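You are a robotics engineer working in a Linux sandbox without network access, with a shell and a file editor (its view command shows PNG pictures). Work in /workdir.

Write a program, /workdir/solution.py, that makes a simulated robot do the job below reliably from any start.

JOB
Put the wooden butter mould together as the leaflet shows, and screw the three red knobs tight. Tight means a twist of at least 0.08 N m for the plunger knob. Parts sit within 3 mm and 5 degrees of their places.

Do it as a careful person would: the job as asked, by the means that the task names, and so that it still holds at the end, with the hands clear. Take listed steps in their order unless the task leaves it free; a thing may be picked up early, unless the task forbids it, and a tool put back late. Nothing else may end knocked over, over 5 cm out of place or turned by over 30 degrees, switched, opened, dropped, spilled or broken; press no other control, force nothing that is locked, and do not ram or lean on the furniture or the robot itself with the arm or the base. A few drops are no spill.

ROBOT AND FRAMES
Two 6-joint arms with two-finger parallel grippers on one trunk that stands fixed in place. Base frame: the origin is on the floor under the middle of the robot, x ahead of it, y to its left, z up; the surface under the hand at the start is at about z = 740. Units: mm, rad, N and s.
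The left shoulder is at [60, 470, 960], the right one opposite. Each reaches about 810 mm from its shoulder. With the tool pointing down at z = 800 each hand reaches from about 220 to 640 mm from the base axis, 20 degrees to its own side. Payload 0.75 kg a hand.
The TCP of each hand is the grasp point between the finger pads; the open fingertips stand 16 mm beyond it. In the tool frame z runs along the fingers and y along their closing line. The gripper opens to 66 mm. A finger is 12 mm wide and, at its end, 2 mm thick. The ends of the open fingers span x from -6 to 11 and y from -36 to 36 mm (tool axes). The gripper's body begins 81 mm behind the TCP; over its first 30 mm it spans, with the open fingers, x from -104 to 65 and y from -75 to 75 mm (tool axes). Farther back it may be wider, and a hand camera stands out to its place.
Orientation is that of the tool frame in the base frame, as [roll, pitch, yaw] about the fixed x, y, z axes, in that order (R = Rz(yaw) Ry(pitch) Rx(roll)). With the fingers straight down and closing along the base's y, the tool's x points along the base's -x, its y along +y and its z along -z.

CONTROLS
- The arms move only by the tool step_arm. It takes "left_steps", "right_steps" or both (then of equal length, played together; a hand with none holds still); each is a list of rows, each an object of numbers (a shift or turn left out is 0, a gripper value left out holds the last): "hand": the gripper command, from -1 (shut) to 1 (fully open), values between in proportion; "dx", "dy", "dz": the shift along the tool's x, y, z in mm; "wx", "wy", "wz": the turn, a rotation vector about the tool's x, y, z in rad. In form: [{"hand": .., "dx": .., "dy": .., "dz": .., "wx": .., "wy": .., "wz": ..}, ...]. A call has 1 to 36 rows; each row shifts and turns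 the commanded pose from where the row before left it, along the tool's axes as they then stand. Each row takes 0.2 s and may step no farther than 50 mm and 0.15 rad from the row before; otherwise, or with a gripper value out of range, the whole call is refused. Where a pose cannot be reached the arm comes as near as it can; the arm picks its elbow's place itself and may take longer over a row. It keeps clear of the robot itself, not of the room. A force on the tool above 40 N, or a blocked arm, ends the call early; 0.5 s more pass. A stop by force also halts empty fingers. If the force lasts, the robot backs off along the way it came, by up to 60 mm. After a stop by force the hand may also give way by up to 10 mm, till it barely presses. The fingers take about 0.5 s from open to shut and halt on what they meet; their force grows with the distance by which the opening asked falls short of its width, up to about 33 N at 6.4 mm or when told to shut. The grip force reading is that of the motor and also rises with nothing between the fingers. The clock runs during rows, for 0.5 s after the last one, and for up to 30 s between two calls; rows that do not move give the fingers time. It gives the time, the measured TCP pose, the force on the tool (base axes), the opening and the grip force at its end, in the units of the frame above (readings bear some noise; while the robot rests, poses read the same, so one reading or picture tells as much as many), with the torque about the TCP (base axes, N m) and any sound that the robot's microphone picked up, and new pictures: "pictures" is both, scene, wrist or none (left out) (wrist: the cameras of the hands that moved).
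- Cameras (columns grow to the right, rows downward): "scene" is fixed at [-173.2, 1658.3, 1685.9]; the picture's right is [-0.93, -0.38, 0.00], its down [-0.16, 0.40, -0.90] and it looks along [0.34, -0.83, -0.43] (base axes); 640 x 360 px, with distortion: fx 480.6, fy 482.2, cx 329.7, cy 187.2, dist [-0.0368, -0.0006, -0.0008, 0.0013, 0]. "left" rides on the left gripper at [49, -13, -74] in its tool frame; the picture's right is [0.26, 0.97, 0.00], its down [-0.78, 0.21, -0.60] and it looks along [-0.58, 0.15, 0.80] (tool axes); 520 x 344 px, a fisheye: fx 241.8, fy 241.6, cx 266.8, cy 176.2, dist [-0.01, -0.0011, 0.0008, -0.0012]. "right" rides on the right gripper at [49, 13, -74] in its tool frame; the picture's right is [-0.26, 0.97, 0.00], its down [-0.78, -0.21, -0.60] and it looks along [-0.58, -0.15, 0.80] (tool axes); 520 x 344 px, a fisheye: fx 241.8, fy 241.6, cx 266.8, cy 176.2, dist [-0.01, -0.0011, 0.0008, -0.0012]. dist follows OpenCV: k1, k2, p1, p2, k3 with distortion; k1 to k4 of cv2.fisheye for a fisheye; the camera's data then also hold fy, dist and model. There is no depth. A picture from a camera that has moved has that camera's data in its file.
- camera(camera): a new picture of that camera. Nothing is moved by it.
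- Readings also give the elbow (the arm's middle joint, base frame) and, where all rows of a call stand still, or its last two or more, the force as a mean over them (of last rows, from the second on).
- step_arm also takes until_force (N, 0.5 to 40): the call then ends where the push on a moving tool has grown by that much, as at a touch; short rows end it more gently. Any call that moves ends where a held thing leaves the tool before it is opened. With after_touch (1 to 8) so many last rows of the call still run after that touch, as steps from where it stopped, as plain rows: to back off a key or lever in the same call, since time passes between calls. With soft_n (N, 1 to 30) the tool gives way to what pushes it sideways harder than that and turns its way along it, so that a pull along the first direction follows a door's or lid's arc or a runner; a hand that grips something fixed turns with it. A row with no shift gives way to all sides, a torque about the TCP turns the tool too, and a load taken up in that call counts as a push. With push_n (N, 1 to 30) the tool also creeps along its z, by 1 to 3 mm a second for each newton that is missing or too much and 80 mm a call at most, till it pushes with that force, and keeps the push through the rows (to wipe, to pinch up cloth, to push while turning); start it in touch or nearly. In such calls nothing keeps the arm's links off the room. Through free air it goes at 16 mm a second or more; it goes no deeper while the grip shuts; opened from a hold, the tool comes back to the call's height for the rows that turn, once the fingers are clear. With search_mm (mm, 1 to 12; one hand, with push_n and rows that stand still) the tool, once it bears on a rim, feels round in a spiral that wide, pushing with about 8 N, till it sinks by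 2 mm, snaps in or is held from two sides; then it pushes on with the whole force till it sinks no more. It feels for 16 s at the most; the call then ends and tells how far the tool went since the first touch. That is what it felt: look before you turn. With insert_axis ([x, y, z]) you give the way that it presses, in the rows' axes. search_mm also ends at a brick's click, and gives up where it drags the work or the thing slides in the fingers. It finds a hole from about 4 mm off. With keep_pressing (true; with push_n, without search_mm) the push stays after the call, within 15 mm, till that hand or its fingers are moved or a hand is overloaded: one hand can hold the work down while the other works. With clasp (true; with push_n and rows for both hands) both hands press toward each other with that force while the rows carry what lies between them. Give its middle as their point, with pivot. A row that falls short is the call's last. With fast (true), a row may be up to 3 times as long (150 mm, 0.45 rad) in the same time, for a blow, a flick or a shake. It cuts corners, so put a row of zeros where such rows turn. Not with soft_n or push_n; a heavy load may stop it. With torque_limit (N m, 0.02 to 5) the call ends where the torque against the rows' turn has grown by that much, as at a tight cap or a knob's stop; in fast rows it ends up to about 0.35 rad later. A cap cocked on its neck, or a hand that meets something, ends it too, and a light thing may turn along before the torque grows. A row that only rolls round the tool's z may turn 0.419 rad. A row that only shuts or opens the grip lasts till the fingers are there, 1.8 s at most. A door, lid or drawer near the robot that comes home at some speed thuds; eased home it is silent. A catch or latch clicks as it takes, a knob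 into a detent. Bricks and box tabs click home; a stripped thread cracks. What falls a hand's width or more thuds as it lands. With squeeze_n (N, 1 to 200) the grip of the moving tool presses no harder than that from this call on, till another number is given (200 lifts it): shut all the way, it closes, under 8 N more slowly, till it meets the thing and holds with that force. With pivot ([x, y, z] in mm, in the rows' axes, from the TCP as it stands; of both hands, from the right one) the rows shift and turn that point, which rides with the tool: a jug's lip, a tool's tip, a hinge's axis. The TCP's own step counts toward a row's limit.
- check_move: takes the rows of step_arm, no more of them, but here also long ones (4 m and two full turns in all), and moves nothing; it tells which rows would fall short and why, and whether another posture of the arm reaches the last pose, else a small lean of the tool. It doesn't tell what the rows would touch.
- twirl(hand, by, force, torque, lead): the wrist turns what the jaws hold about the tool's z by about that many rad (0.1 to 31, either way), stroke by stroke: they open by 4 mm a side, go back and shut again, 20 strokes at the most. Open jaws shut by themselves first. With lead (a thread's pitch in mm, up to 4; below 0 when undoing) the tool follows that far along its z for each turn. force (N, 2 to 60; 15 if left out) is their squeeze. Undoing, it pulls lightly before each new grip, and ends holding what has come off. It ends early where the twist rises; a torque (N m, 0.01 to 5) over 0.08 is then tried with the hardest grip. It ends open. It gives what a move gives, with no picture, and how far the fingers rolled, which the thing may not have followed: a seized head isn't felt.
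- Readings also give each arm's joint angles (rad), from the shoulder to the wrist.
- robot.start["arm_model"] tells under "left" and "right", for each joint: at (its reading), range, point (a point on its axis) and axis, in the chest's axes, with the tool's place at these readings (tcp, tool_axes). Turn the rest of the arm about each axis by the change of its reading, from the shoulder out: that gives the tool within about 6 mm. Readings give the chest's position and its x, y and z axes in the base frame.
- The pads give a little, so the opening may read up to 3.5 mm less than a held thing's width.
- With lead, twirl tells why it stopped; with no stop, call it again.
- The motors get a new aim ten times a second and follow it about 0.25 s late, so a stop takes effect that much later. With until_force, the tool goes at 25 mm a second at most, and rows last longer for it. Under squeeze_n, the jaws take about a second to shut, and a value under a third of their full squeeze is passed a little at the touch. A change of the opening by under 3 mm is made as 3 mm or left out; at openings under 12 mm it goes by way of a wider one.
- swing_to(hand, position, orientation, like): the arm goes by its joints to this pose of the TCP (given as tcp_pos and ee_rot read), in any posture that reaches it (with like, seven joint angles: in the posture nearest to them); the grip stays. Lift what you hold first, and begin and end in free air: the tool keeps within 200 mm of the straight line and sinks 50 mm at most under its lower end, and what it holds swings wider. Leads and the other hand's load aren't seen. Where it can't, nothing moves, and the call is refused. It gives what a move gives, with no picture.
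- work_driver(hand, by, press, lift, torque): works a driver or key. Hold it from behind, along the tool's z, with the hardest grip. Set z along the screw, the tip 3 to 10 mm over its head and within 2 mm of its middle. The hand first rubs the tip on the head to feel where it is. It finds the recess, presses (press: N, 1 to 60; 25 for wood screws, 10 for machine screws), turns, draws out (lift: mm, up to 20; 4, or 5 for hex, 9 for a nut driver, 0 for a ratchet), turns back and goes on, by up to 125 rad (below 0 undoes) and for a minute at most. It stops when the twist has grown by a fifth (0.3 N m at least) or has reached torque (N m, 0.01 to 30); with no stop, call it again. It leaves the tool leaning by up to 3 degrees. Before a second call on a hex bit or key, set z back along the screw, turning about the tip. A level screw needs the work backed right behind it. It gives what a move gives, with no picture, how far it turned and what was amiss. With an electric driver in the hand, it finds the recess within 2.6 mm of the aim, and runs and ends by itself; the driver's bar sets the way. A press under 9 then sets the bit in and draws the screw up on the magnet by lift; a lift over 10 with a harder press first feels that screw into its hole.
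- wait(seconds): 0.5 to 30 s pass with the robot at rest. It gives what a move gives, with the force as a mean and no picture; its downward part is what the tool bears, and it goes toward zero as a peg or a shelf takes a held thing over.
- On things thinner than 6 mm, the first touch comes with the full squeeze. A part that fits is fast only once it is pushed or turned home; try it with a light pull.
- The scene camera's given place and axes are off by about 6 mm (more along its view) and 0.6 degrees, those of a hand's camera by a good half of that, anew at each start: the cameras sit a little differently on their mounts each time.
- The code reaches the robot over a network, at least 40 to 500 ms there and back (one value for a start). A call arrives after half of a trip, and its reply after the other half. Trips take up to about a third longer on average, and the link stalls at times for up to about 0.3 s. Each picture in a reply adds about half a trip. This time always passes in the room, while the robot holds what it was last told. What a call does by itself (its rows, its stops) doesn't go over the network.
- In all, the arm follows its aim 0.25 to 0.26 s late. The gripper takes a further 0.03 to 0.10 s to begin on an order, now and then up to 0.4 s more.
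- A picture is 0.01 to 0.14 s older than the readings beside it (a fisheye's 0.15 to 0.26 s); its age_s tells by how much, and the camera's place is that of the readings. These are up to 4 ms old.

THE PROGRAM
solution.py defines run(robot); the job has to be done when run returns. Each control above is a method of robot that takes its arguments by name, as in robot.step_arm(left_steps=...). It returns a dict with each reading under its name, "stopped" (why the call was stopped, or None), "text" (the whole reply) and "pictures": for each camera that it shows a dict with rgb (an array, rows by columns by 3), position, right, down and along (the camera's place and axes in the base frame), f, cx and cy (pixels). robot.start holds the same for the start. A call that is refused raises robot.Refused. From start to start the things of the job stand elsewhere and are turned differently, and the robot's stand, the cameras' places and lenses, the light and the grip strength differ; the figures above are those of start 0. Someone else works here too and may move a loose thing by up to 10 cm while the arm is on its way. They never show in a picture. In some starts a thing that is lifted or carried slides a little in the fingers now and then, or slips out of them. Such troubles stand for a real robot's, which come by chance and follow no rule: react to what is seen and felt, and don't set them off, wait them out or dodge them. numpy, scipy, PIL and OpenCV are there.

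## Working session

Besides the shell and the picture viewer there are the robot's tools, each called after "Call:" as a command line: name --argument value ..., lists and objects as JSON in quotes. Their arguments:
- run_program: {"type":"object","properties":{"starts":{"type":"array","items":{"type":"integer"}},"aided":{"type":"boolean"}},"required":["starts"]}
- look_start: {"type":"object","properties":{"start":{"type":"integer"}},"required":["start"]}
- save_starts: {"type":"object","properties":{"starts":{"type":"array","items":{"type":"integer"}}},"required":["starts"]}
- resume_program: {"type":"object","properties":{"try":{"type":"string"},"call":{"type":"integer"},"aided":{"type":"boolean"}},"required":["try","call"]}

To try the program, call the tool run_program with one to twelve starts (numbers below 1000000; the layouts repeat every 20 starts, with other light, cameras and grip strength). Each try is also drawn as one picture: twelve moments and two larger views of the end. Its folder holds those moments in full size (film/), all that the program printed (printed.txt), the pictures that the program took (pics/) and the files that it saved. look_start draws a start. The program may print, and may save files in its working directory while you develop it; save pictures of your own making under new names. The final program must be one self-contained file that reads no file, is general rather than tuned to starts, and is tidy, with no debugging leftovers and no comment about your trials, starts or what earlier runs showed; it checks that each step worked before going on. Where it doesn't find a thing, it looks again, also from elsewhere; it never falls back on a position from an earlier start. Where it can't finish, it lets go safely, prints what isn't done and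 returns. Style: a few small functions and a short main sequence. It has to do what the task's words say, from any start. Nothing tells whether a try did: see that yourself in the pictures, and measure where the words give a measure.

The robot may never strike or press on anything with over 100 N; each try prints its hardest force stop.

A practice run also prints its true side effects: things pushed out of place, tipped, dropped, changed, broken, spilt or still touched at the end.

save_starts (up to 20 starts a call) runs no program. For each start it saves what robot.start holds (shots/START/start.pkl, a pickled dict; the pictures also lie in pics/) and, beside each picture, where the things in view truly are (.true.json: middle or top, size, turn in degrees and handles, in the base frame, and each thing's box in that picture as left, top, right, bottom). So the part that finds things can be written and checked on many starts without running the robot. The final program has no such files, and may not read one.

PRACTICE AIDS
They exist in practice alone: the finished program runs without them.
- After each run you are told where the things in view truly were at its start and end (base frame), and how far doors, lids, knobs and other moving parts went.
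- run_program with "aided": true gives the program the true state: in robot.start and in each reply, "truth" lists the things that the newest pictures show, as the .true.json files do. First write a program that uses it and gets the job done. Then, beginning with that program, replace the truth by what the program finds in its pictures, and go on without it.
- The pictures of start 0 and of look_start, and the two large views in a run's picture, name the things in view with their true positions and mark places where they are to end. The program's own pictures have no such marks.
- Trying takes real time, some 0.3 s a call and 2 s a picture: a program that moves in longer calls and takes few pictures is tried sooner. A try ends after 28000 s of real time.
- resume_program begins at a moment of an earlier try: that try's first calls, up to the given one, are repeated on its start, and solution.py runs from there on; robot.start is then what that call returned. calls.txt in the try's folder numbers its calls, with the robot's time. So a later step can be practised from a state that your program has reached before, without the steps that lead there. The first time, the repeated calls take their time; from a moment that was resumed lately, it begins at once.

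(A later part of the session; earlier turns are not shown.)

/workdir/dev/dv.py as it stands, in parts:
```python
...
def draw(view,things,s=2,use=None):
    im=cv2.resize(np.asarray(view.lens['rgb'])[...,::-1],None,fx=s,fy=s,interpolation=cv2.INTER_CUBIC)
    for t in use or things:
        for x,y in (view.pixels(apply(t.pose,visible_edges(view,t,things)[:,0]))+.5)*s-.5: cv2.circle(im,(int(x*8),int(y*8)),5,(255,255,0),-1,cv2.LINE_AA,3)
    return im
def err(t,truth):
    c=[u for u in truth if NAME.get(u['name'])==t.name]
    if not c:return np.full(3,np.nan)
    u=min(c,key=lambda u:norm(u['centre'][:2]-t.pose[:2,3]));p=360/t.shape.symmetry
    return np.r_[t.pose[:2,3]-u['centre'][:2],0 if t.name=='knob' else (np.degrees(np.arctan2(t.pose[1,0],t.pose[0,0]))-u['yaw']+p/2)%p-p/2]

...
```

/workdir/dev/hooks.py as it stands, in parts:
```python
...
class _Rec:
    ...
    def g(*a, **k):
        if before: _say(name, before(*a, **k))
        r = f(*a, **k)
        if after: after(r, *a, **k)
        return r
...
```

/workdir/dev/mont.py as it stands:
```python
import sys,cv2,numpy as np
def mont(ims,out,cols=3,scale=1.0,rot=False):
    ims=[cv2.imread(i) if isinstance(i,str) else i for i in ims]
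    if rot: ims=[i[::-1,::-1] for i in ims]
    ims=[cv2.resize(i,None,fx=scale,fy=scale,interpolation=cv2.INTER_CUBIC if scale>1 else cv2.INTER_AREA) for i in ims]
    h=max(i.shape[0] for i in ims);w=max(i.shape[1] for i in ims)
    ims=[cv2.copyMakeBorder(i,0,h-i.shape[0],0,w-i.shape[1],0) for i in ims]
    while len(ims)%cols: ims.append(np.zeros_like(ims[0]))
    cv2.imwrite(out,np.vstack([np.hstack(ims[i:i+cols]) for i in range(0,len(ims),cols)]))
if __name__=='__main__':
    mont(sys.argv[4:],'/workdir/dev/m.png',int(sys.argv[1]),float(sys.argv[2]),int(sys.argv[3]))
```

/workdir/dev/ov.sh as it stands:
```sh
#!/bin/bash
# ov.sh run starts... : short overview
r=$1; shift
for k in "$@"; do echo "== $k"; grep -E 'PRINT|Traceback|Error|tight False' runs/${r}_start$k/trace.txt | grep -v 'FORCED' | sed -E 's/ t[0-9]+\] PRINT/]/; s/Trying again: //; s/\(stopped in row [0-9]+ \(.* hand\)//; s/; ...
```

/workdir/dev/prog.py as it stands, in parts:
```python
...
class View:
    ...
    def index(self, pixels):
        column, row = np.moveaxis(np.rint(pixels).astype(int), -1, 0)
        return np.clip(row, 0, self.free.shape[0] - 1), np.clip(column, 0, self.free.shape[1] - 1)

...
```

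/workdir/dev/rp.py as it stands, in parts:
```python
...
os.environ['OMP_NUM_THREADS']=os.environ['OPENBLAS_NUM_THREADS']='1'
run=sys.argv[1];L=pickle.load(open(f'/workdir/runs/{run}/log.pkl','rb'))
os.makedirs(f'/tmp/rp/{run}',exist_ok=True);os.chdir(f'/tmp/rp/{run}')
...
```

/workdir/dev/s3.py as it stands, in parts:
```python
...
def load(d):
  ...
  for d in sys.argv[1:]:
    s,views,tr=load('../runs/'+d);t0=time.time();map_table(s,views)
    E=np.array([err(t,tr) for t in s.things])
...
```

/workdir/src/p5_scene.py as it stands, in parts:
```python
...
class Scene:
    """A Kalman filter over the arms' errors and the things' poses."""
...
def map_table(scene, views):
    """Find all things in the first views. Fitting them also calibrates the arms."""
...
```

Call:
run_program --starts '[24,903,911,42,44,45,46,48,49,50,51,52]' --aided true

```text
start 24: the program ran to its end; ended at 533 s after 344 calls; force stops 0; side effects: none; picture: runs/031_start24/film.png
truly, at the start (base frame, mm): mould base middle [404.0, 17.0, 751.0], turned -15.0 degrees; mould side middle [450.0, 398.0, 776.0], turned -90.0 degrees; mould side middle [492.0, 398.0, 776.0], turned -90.0 degrees; mould divider middle [329.0, -217.0, 772.0], turned -86.0 degrees; mould divider middle [373.0, -214.0, 772.0], turned -86.0 degrees; mould end middle [417.0, -211.0, 788.0], turned -86.0 degrees; mould end middle [461.0, -208.0, 788.0], turned -86.0 degrees; butter plunger middle [595.0, 565.0, 785.0], turned -72.0 degrees; butter plunger middle [645.0, -24.0, 785.0], turned -17.0 degrees; butter plunger middle [760.0, 430.0, 785.0], turned 135.0 degrees; mould yoke middle [480.0, 205.0, 746.0], turned 10.0 degrees; plunger knob middle [552.0, -355.0, 753.0],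 turned -15.0 degrees; plunger knob middle [656.0, -321.0, 753.0], turned 113.0 degrees; plunger knob middle [565.0, -162.0, 753.0], turned 39.0 degrees; short draining rack middle [395.0, -213.0, 750.0], turned -86.0 degrees
truly, at the end (base frame, mm): mould base middle [404.0, 17.0, 751.0], turned -15.0 degrees; mould side middle [450.0, 398.0, 776.0], turned -90.0 degrees; mould side middle [492.0, 398.0, 776.0], turned -90.0 degrees; mould divider middle [329.0, -217.0, 772.0], turned -86.0 degrees; mould divider middle [373.0, -214.0, 772.0], turned -86.0 degrees; mould end middle [417.0, -211.0, 788.0], turned -86.0 degrees; mould end middle [461.0, -208.0, 788.0], turned -86.0 degrees; butter plunger middle [595.0, 565.0, 785.0], turned -72.0 degrees; butter plunger middle [645.0, -24.0, 785.0], turned -17.0 degrees; butter plunger middle [760.0, 430.0, 785.0], turned 135.0 degrees; mould yoke middle [480.0, 205.0, 746.0], turned 10.0 degrees; plunger knob middle [552.0, -355.0, 753.0], turned -15.0 degrees; plunger knob middle [656.0, -321.0, 753.0], turned 113.0 degrees; plunger knob middle [565.0, -162.0, 753.0], turned 39.0 degrees; long draining rack middle [471.0, 398.0, 750.0], turned -90.0 degrees; short draining rack middle [395.0, -213.0, 750.0], turned -86.0 degrees

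start 903: the program ran to its end; ended at 3979 s after 2549 calls; force stops 0; side effects: none; picture: runs/031_start903/film.png
truly, at the start (base frame, mm): mould base middle [465.0, 175.0, 751.0], turned 29.0 degrees; mould side middle [481.0, 504.0, 776.0], turned -90.0 degrees; mould side middle [523.0, 504.0, 776.0], turned -90.0 degrees; mould divider middle [477.0, -98.0, 772.0], turned -76.0 degrees; mould divider middle [520.0, -87.0, 772.0], turned -76.0 degrees; mould end middle [562.0, -77.0, 788.0], turned -76.0 degrees; mould end middle [605.0, -66.0, 788.0], turned -76.0 degrees; butter plunger middle [751.0, 548.0, 785.0], turned 29.0 degrees; butter plunger middle [631.0, 593.0, 785.0], turned -83.0 degrees; butter plunger middle [286.0, 385.0, 785.0], turned 136.0 degrees; mould yoke middle [670.0, 292.0, 746.0], turned -87.0 degrees; plunger knob middle [466.0, -262.0, 753.0], turned -127.0 degrees; plunger knob middle [621.0, -265.0, 753.0], turned -59.0 degrees; plunger knob middle [698.0, 120.0, 753.0], turned 101.0 degrees; short draining rack middle [541.0, -82.0, 750.0], turned -76.0 degrees; long draining rack middle [502.0, 504.0, 750.0], turned -90.0 degrees
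truly, at the end (base frame, mm): mould base middle [307.0, -41.0, 751.0], turned 63.0 degrees; mould side middle [280.0, -26.0, 784.0], turned 63.0 degrees; mould side middle [336.0, -55.0, 784.0], turned 63.0 degrees; mould divider middle [322.0, -13.0, 788.0], turned -27.0 degrees; mould divider middle [293.0, -69.0, 788.0], turned -27.0 degrees; mould end middle [350.0, 42.0, 803.0], turned 153.0 degrees; mould end middle [265.0, -123.0, 803.0], turned -27.0 degrees; butter plunger middle [336.0, 15.0, 808.0], turned 62.0 degrees; mould yoke middle [307.0, -40.0, 832.0], turned -117.0 degrees; plunger knob middle [308.0, -41.0, 855.0], turned 111.0 degrees; plunger knob middle [280.0, -96.0, 855.0], turned 75.0 degrees; long draining rack middle [499.0, 504.0, 750.0], turned -90.0 degrees

start 911: the program ran to its end; ended at 1819 s after 1191 calls; force stops 0; side effects: none; picture: runs/031_start911/film.png
truly, at the start (base frame, mm): mould base middle [399.0, -85.0, 751.0], turned -170.0 degrees; mould side middle [459.0, 260.0, 776.0], turned -90.0 degrees; mould side middle [501.0, 260.0, 776.0], turned -90.0 degrees; mould divider middle [484.0, -271.0, 772.0], turned -91.0 degrees; mould divider middle [528.0, -272.0, 772.0], turned -91.0 degrees; mould end middle [572.0, -273.0, 788.0], turned -91.0 degrees; mould end middle [616.0, -274.0, 788.0], turned -91.0 degrees; butter plunger middle [284.0, 70.0, 785.0], turned 1.0 degrees; butter plunger middle [612.0, 135.0, 785.0], turned -123.0 degrees; butter plunger middle [652.0, 303.0, 785.0], turned -55.0 degrees; mould yoke middle [602.0, -41.0, 746.0], turned -82.0 degrees; plunger knob middle [572.0, -408.0, 753.0], turned 166.0 degrees; plunger knob middle [369.0, -397.0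, 753.0], turned -154.0 degrees; plunger knob middle [674.0, -294.0, 753.0], turned 128.0 degrees; long draining rack middle [480.0, 260.0, 750.0], turned -90.0 degrees; short draining rack middle [550.0, -272.0, 750.0], turned -91.0 degrees
truly, at the end (base frame, mm): mould base middle [340.0, -34.0, 751.0], turned -178.0 degrees; mould side middle [339.0, -3.0, 784.0], turned 2.0 degrees; mould side middle [341.0, -65.0, 784.0], turned 2.0 degrees; mould divider middle [309.0, -35.0, 787.0], turned 92.0 degrees; mould divider middle [371.0, -33.0, 787.0], turned -88.0 degrees; mould end middle [433.0, -31.0, 803.0], turned -88.0 degrees; mould end middle [248.0, -36.0, 804.0], turned 92.0 degrees; butter plunger middle [344.0, 15.0, 857.0], turned -46.0 degrees; butter plunger middle [612.0, 135.0, 785.0], turned -123.0 degrees; butter plunger middle [652.0, 303.0, 785.0], turned -55.0 degrees; mould yoke middle [602.0, -41.0, 746.0], turned -82.0 degrees; plunger knob middle [572.0, -408.0, 753.0], turned 166.0 degrees; plunger knob middle [369.0, -397.0, 753.0], turned -154.0 degrees; plunger knob middle [719.0, -261.0, 753.0], turned 127.0 degrees; long draining rack middle [480.0, 260.0, 750.0], turned -90.0 degrees; short draining rack middle [547.0, -273.0, 750.0], turned -91.0 degrees

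start 42: the program ran to its end; ended at 1704 s after 1271 calls; force stops 0; side effects: none; picture: runs/031_start42/film.png
truly, at the start (base frame, mm): mould base middle [509.0, 20.0, 751.0], turned 179.0 degrees; mould side middle [481.0, 299.0, 776.0], turned -84.0 degrees; mould side middle [522.0, 303.0, 776.0], turned -84.0 degrees; mould divider middle [364.0, -269.0, 772.0], turned -104.0 degrees; mould divider middle [406.0, -280.0, 772.0], turned -104.0 degrees; mould end middle [449.0, -291.0, 788.0], turned -104.0 degrees; mould end middle [492.0, -302.0, 788.0], turned -104.0 degrees; butter plunger middle [697.0, 281.0, 785.0], turned -21.0 degrees; butter plunger middle [300.0, 218.0, 785.0], turned -53.0 degrees; butter plunger middle [412.0, -137.0, 785.0], turned -68.0 degrees; mould yoke middle [684.0, -328.0, 746.0], turned 86.0 degrees; plunger knob middle [295.0, -361.0, 753.0], turned 101.0 degrees; plunger knob middle [647.0, -142.0, 753.0], turned -31.0 degrees; plunger knob middle [575.0, -386.0, 753.0], turned 171.0 degrees; short draining rack middle [428.0, -286.0, 750.0], turned -104.0 degrees; long draining rack middle [502.0, 301.0, 750.0], turned -84.0 degrees
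truly, at the end (base frame, mm): mould base middle [342.0, -18.0, 751.0], turned 178.0 degrees; mould side middle [340.0, -49.0, 784.0], turned -2.0 degrees; mould side middle [343.0, 13.0, 784.0], turned -2.0 degrees; mould divider middle [310.0, -17.0, 788.0], turned -93.0 degrees; mould divider middle [372.0, -18.0, 787.0], turned -92.0 degrees; mould end middle [248.0, -14.0, 803.0], turned -92.0 degrees; mould end middle [434.0, -20.0, 803.0], turned 88.0 degrees; butter plunger middle [340.0, -18.0, 808.0], turned -93.0 degrees; butter plunger middle [279.0, -15.0, 808.0], turned -2.0 degrees; butter plunger middle [404.0, -19.0, 808.0], turned -93.0 degrees; mould yoke middle [341.0, -17.0, 832.0], turned 178.0 degrees; plunger knob middle [279.0, -15.0, 855.0], turned 122.0 degrees; plunger knob middle [340.0, -18.0, 855.0], turned -1.0 degrees; plunger knob middle [404.0, -19.0, 855.0], turned -159.0 degrees; short draining rack middle [428.0, -285.0, 750.0], turned -104.0 degrees; long draining rack middle [501.0, 301.0, 750.0], turned -84.0 degrees

start 44: the program ran to its end; ended at 1679 s after 1271 calls; force stops 0; side effects: none; picture: runs/031_start44/film.png
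truly, at the start (base frame, mm): mould base middle [404.0, 17.0, 751.0], turned -15.0 degrees; mould side middle [450.0, 398.0, 776.0], turned -90.0 degrees; mould side middle [492.0, 398.0, 776.0], turned -90.0 degrees; mould divider middle [329.0, -217.0, 772.0], turned -86.0 degrees; mould divider middle [373.0, -214.0, 772.0], turned -86.0 degrees; mould end middle [417.0, -211.0, 788.0], turned -86.0 degrees; mould end middle [461.0, -208.0, 788.0], turned -86.0 degrees; butter plunger middle [595.0, 565.0, 785.0], turned -72.0 degrees; butter plunger middle [645.0, -24.0, 785.0], turned -17.0 degrees; butter plunger middle [760.0, 431.0, 785.0], turned 135.0 degrees; mould yoke middle [480.0, 206.0, 746.0], turned 10.0 degrees; plunger knob middle [552.0, -355.0, 753.0], turned -15.0 degrees; plunger knob middle [656.0, -321.0, 753.0], turned 113.0 degrees; plunger knob middle [565.0, -161.0, 753.0], turned 39.0 degrees; short draining rack middle [395.0, -212.0, 750.0], turned -86.0 degrees; long draining rack middle [471.0, 398.0, 750.0], turned -90.0 degrees
truly, at the end (base frame, mm): mould base middle [358.0, -20.0, 751.0], turned -16.0 degrees; mould side middle [366.0, 10.0, 784.0], turned -16.0 degrees; mould side middle [349.0, -51.0, 784.0], turned -16.0 degrees; mould divider middle [388.0, -29.0, 788.0], turned -106.0 degrees; mould divider middle [327.0, -12.0, 788.0], turned -106.0 degrees; mould end middle [447.0, -46.0, 803.0], turned -106.0 degrees; mould end middle [268.0, 5.0, 803.0], turned -106.0 degrees; butter plunger middle [417.0, -37.0, 808.0], turned -106.0 degrees; butter plunger middle [358.0, -20.0, 808.0], turned -19.0 degrees; butter plunger middle [298.0, -3.0, 808.0], turned 74.0 degrees; mould yoke middle [357.0, -20.0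, 832.0], turned -16.0 degrees; plunger knob middle [417.0, -37.0, 855.0], turned 20.0 degrees; plunger knob middle [358.0, -20.0, 855.0], turned 161.0 degrees; plunger knob middle [298.0, -3.0, 855.0], turned -132.0 degrees; long draining rack middle [470.0, 398.0, 750.0], turned -90.0 degrees; short draining rack middle [395.0, -213.0, 750.0], turned -86.0 degrees

start 45: the program ran to its end; ended at 1578 s after 1251 calls; force stops 0; side effects: none; picture: runs/031_start45/film.png
truly, at the start (base frame, mm): mould base middle [446.0, 96.0, 751.0], turned 170.0 degrees; mould side middle [544.0, 376.0, 776.0], turned -91.0 degrees; mould side middle [586.0, 375.0, 776.0], turned -91.0 degrees; mould divider middle [435.0, -189.0, 772.0], turned -66.0 degrees; mould divider middle [475.0, -171.0, 772.0], turned -66.0 degrees; mould end middle [515.0, -153.0, 788.0], turned -66.0 degrees; mould end middle [555.0, -135.0, 788.0], turned -66.0 degrees; butter plunger middle [708.0, 459.0, 785.0], turned -14.0 degrees; butter plunger middle [351.0, 325.0, 785.0], turned 66.0 degrees; butter plunger middle [441.0, 241.0, 785.0], turned 79.0 degrees; mould yoke middle [655.0, -109.0, 746.0], turned -84.0 degrees; plunger knob middle [519.0, -332.0, 753.0], turned 67.0 degrees; plunger knob middle [582.0, -378.0, 753.0], turned 177.0 degrees; plunger knob middle [450.0, -293.0, 753.0], turned 106.0 degrees; short draining rack middle [495.0, -162.0, 750.0], turned -66.0 degrees; long draining rack middle [565.0, 375.0, 750.0], turned -91.0 degrees
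truly, at the end (base frame, mm): mould base middle [340.0, -37.0, 751.0], turned -168.0 degrees; mould side middle [346.0, -67.0, 784.0], turned -168.0 degrees; mould side middle [333.0, -6.0, 784.0], turned 12.0 degrees; mould divider middle [309.0, -43.0, 788.0], turned -78.0 degrees; mould divider middle [370.0, -30.0, 788.0], turned -78.0 degrees; mould end middle [249.0, -56.0, 803.0], turned -78.0 degrees; mould end middle [431.0, -17.0, 803.0], turned -78.0 degrees; butter plunger middle [340.0, -37.0, 808.0], turned -81.0 degrees; butter plunger middle [279.0, -49.0, 808.0], turned 102.0 degrees; butter plunger middle [401.0, -23.0, 808.0], turned 102.0 degrees; mould yoke middle [339.0, -36.0, 832.0], turned 12.0 degrees; plunger knob middle [401.0, -23.0, 855.0], turned 157.0 degrees; plunger knob middle [340.0, -37.0, 855.0], turned -149.0 degrees; plunger knob middle [279.0, -49.0, 855.0], turned 64.0 degrees; long draining rack middle [563.0, 375.0, 750.0], turned -91.0 degrees

start 46: the program ran to its end; ended at 1617 s after 1142 calls; force stops 0; side effects: none; picture: runs/031_start46/film.png
truly, at the start (base frame, mm): mould base middle [464.0, -67.0, 751.0], turned 8.0 degrees; mould side middle [392.0, 277.0, 776.0], turned -88.0 degrees; mould side middle [434.0, 279.0, 776.0], turned -88.0 degrees; mould divider middle [315.0, -267.0, 772.0], turned -78.0 degrees; mould divider middle [358.0, -258.0, 772.0], turned -78.0 degrees; mould end middle [402.0, -249.0, 788.0], turned -78.0 degrees; mould end middle [445.0, -240.0, 788.0], turned -78.0 degrees; butter plunger middle [611.0, 184.0, 785.0], turned 123.0 degrees; butter plunger middle [598.0, 496.0, 785.0], turned -150.0 degrees; butter plunger middle [507.0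, 120.0, 785.0], turned -130.0 degrees; mould yoke middle [654.0, -75.0, 746.0], turned 91.0 degrees; plunger knob middle [394.0, -475.0, 753.0], turned 177.0 degrees; plunger knob middle [573.0, -255.0, 753.0], turned -59.0 degrees; plunger knob middle [618.0, -387.0, 753.0], turned 56.0 degrees; long draining rack middle [413.0, 278.0, 750.0], turned -88.0 degrees; short draining rack middle [380.0, -253.0, 750.0], turned -78.0 degrees
truly, at the end (base frame, mm): mould base middle [338.0, -29.0, 751.0], turned 8.0 degrees; mould side middle [341.0, -60.0, 784.0], turned -172.0 degrees; mould side middle [333.0, 3.0, 784.0], turned 8.0 degrees; mould divider middle [306.0, -33.0, 788.0], turned -82.0 degrees; mould divider middle [368.0, -24.0, 787.0], turned -82.0 degrees; mould end middle [245.0, -41.0, 803.0], turned -82.0 degrees; mould end middle [430.0, -16.0, 803.0], turned -82.0 degrees; butter plunger middle [337.0, -29.0, 808.0], turned 94.0 degrees; butter plunger middle [275.0, -37.0, 808.0], turned -173.0 degrees; butter plunger middle [399.0, -21.0, 808.0], turned -82.0 degrees; mould yoke middle [337.0, -28.0, 832.0], turned 7.0 degrees; plunger knob middle [275.0, -37.0, 855.0], turned -123.0 degrees; plunger knob middle [399.0, -21.0, 855.0], turned -36.0 degrees; plunger knob middle [337.0, -29.0, 855.0], turned 114.0 degrees; long draining rack middle [413.0, 278.0, 750.0], turned -88.0 degrees; short draining rack middle [380.0, -253.0, 750.0], turned -78.0 degrees

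start 48: the program ran to its end; ended at 1888 s after 1305 calls; force stops 0; side effects: none; picture: runs/031_start48/film.png
truly, at the start (base frame, mm): mould base middle [406.0, 96.0, 751.0], turned 88.0 degrees; mould side middle [442.0, 445.0, 776.0], turned -87.0 degrees; mould side middle [484.0, 447.0, 776.0], turned -87.0 degrees; mould divider middle [479.0, -181.0, 772.0], turned -100.0 degrees; mould divider middle [523.0, -189.0, 772.0], turned -100.0 degrees; mould end middle [566.0, -196.0, 788.0], turned -100.0 degrees; mould end middle [610.0, -204.0, 788.0], turned -100.0 degrees; butter plunger middle [697.0, 384.0, 785.0], turned -13.0 degrees; butter plunger middle [280.0, 176.0, 785.0], turned -8.0 degrees; butter plunger middle [625.0, 272.0, 785.0], turned 68.0 degrees; mould yoke middle [521.0, 53.0, 746.0], turned -89.0 degrees; plunger knob middle [392.0, -112.0, 753.0], turned -27.0 degrees; plunger knob middle [553.0, -406.0, 753.0], turned -151.0 degrees; plunger knob middle [605.0, 10.0, 753.0], turned -40.0 degrees; short draining rack middle [544.0, -192.0, 750.0], turned -100.0 degrees; long draining rack middle [463.0, 446.0, 750.0], turned -87.0 degrees
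truly, at the end (base frame, mm): mould base middle [287.0, -18.0, 751.0], turned 88.0 degrees; mould side middle [255.0, -17.0, 784.0], turned -92.0 degrees; mould side middle [318.0, -20.0, 784.0], turned -92.0 degrees; mould divider middle [288.0, 13.0, 788.0], turned 177.0 degrees; mould divider middle [286.0, -50.0, 788.0], turned 177.0 degrees; mould end middle [291.0, 74.0, 803.0], turned -2.0 degrees; mould end middle [283.0, -111.0, 803.0], turned -2.0 degrees; butter plunger middle [287.0, -18.0, 808.0], turned -96.0 degrees; butter plunger middle [290.0, 44.0, 808.0], turned -3.0 degrees; butter plunger middle [285.0, -81.0, 808.0], turned -2.0 degrees; mould yoke middle [287.0, -19.0, 832.0], turned -93.0 degrees; plunger knob middle [290.0, 44.0, 855.0], turned -22.0 degrees; plunger knob middle [285.0, -81.0, 855.0], turned -102.0 degrees; plunger knob middle [287.0, -18.0, 855.0], turned -14.0 degrees; long draining rack middle [463.0, 446.0, 750.0], turned -87.0 degrees

start 49: the program ran to its end; ended at 1734 s after 1257 calls; force stops 0; side effects: none; picture: runs/031_start49/film.png
truly, at the start (base frame, mm): mould base middle [509.0, 35.0, 751.0], turned -88.0 degrees; mould side middle [455.0, 352.0, 776.0], turned -67.0 degrees; mould side middle [494.0, 368.0, 776.0], turned -67.0 degrees; mould divider middle [458.0, -192.0, 772.0], turned -96.0 degrees; mould divider middle [501.0, -197.0, 772.0], turned -96.0 degrees; mould end middle [545.0, -201.0, 788.0], turned -96.0 degrees; mould end middle [589.0, -206.0, 788.0], turned -96.0 degrees; butter plunger middle [701.0, 430.0, 785.0], turned -50.0 degrees; butter plunger middle [647.0, 236.0, 785.0], turned -114.0 degrees; butter plunger middle [346.0, 48.0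, 785.0], turned -9.0 degrees; mould yoke middle [638.0, 64.0, 746.0], turned -101.0 degrees; plunger knob middle [331.0, -344.0, 753.0], turned 175.0 degrees; plunger knob middle [510.0, -358.0, 753.0], turned 82.0 degrees; plunger knob middle [663.0, -151.0, 753.0], turned 87.0 degrees; short draining rack middle [523.0, -199.0, 750.0], turned -96.0 degrees
truly, at the end (base frame, mm): mould base middle [301.0, -22.0, 751.0], turned -89.0 degrees; mould side middle [333.0, -21.0, 784.0], turned -89.0 degrees; mould side middle [270.0, -22.0, 784.0], turned -89.0 degrees; mould divider middle [302.0, -53.0, 787.0], turned -179.0 degrees; mould divider middle [301.0, 10.0, 788.0], turned -179.0 degrees; mould end middle [303.0, -115.0, 803.0], turned -179.0 degrees; mould end middle [299.0, 71.0, 803.0], turned -179.0 degrees; butter plunger middle [301.0, -21.0, 808.0], turned -92.0 degrees; butter plunger middle [300.0, 41.0, 808.0], turned -179.0 degrees; mould yoke middle [301.0, -21.0, 832.0], turned -89.0 degrees; plunger knob middle [303.0, -83.0, 855.0], turned -159.0 degrees; plunger knob middle [300.0, 41.0, 855.0], turned 142.0 degrees; plunger knob middle [301.0, -21.0, 855.0], turned 148.0 degrees; long draining rack middle [474.0, 360.0, 750.0], turned -67.0 degrees; short draining rack middle [522.0, -199.0, 750.0], turned -96.0 degrees

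start 50: the program ran to its end; ended at 1490 s after 1170 calls; force stops 0; side effects: none; picture: runs/031_start50/film.png
truly, at the start (base frame, mm): mould base middle [445.0, -33.0, 751.0], turned 94.0 degrees; mould side middle [501.0, 281.0, 776.0], turned -94.0 degrees; mould side middle [543.0, 278.0, 776.0], turned -94.0 degrees; mould divider middle [462.0, -322.0, 772.0], turned -102.0 degrees; mould divider middle [505.0, -331.0, 772.0], turned -102.0 degrees; mould end middle [548.0, -340.0, 788.0], turned -102.0 degrees; mould end middle [591.0, -350.0, 788.0], turned -102.0 degrees; butter plunger middle [685.0, 105.0, 785.0], turned -72.0 degrees; butter plunger middle [377.0, 200.0, 785.0], turned -142.0 degrees; butter plunger middle [731.0, 375.0, 785.0], turned -111.0 degrees; mould yoke middle [596.0, -88.0, 746.0], turned 70.0 degrees; plunger knob middle [420.0, -501.0, 753.0], turned -85.0 degrees; plunger knob middle [395.0, -288.0, 753.0], turned 96.0 degrees; plunger knob middle [734.0, -384.0, 753.0], turned 88.0 degrees; short draining rack middle [527.0, -336.0, 750.0], turned -102.0 degrees; long draining rack middle [522.0, 280.0, 750.0], turned -94.0 degrees
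truly, at the end (base frame, mm): mould base middle [324.0, -35.0, 751.0], turned 93.0 degrees; mould side middle [355.0, -32.0, 784.0], turned -87.0 degrees; mould side middle [293.0, -36.0, 784.0], turned -87.0 degrees; mould divider middle [326.0, -65.0, 787.0], turned -177.0 degrees; mould divider middle [322.0, -3.0, 788.0], turned -177.0 degrees; mould end middle [329.0, -127.0, 803.0], turned -177.0 degrees; mould end middle [319.0, 59.0, 803.0], turned -177.0 degrees; butter plunger middle [324.0, -34.0, 808.0], turned -90.0 degrees; butter plunger middle [320.0, 28.0, 808.0], turned -178.0 degrees; mould yoke middle [323.0, -34.0, 832.0], turned 93.0 degrees; plunger knob middle [327.0, -95.0, 855.0], turned -26.0 degrees; plunger knob middle [320.0, 28.0, 855.0], turned 149.0 degrees; plunger knob middle [324.0, -34.0, 855.0], turned 70.0 degrees; short draining rack middle [526.0, -336.0, 750.0], turned -102.0 degrees; long draining rack middle [521.0, 280.0, 750.0], turned -94.0 degrees

start 51: the program ran to its end; ended at 1866 s after 1433 calls; force stops 0; side effects: none; picture: runs/031_start51/film.png
truly, at the start (base frame, mm): mould base middle [399.0, -85.0, 751.0], turned -170.0 degrees; mould side middle [459.0, 260.0, 776.0], turned -90.0 degrees; mould side middle [501.0, 260.0, 776.0], turned -90.0 degrees; mould divider middle [484.0, -271.0, 772.0], turned -91.0 degrees; mould divider middle [528.0, -272.0, 772.0], turned -91.0 degrees; mould end middle [572.0, -273.0, 788.0], turned -91.0 degrees; mould end middle [616.0, -274.0, 788.0], turned -91.0 degrees; butter plunger middle [284.0, 70.0, 785.0], turned 1.0 degrees; butter plunger middle [612.0, 135.0, 785.0], turned -123.0 degrees; butter plunger middle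 [652.0, 303.0, 785.0], turned -55.0 degrees; mould yoke middle [602.0, -41.0, 746.0], turned -82.0 degrees; plunger knob middle [572.0, -408.0, 753.0], turned 166.0 degrees; plunger knob middle [369.0, -397.0, 753.0], turned -154.0 degrees; plunger knob middle [674.0, -294.0, 753.0], turned 128.0 degrees; long draining rack middle [480.0, 260.0, 750.0], turned -90.0 degrees; short draining rack middle [550.0, -272.0, 750.0], turned -91.0 degrees
truly, at the end (base frame, mm): mould base middle [342.0, -34.0, 751.0], turned -175.0 degrees; mould side middle [344.0, -65.0, 784.0], turned 5.0 degrees; mould side middle [339.0, -2.0, 784.0], turned 5.0 degrees; mould divider middle [311.0, -36.0, 788.0], turned -86.0 degrees; mould divider middle [373.0, -31.0, 787.0], turned -85.0 degrees; mould end middle [249.0, -42.0, 803.0], turned -85.0 degrees; mould end middle [435.0, -25.0, 803.0], turned -85.0 degrees; butter plunger middle [280.0, -39.0, 808.0], turned 95.0 degrees; butter plunger middle [342.0, -34.0, 808.0], turned -178.0 degrees; butter plunger middle [403.0, -27.0, 808.0], turned -85.0 degrees; mould yoke middle [341.0, -33.0, 832.0], turned 5.0 degrees; plunger knob middle [403.0, -27.0, 855.0], turned -152.0 degrees; plunger knob middle [280.0, -39.0, 855.0], turned -95.0 degrees; plunger knob middle [342.0, -34.0, 855.0], turned -142.0 degrees; long draining rack middle [479.0, 260.0, 750.0], turned -90.0 degrees; short draining rack middle [548.0, -272.0, 750.0], turned -91.0 degrees

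start 52: the program ran to its end; ended at 1944 s after 1275 calls; force stops 0; side effects: none; picture: runs/031_start52/film.png
truly, at the start (base frame, mm): mould base middle [514.0, 85.0, 751.0], turned -91.0 degrees; mould side middle [349.0, 298.0, 776.0], turned -95.0 degrees; mould side middle [390.0, 295.0, 776.0], turned -95.0 degrees; mould divider middle [472.0, -183.0, 772.0], turned -89.0 degrees; mould divider middle [516.0, -182.0, 772.0], turned -89.0 degrees; mould end middle [560.0, -181.0, 788.0], turned -89.0 degrees; mould end middle [604.0, -180.0, 788.0], turned -89.0 degrees; butter plunger middle [756.0, 421.0, 785.0], turned 6.0 degrees; butter plunger middle [641.0, 323.0, 785.0], turned 23.0 degrees; butter plunger middle [356.0, 72.0, 785.0], turned 39.0 degrees; mould yoke middle [655.0, 97.0, 746.0], turned -77.0 degrees; plunger knob middle [311.0, -274.0, 753.0], turned -69.0 degrees; plunger knob middle [569.0, -332.0, 753.0], turned -125.0 degrees; plunger knob middle [287.0, -85.0, 753.0], turned -111.0 degrees; long draining rack middle [369.0, 297.0, 750.0], turned -95.0 degrees; short draining rack middle [538.0, -181.0, 750.0], turned -89.0 degrees
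truly, at the end (base frame, mm): mould base middle [304.0, -32.0, 751.0], turned -94.0 degrees; mould side middle [336.0, -33.0, 784.0], turned -94.0 degrees; mould side middle [273.0, -29.0, 784.0], turned -94.0 degrees; mould divider middle [302.0, -62.0, 787.0], turned 176.0 degrees; mould divider middle [307.0, 0.0, 788.0], turned 176.0 degrees; mould end middle [297.0, -124.0, 803.0], turned -4.0 degrees; mould end middle [311.0, 62.0, 803.0], turned -4.0 degrees; butter plunger middle [304.0, -31.0, 808.0], turned -7.0 degrees; butter plunger middle [309.0, 31.0, 808.0], turned -4.0 degrees; mould yoke middle [304.0, -31.0, 832.0], turned -94.0 degrees; plunger knob middle [309.0, 31.0, 855.0], turned -53.0 degrees; plunger knob middle [304.0, -31.0, 855.0], turned -66.0 degrees; plunger knob middle [300.0, -92.0, 855.0], turned -145.0 degrees; long draining rack middle [369.0, 297.0, 750.0], turned -95.0 degrees
```

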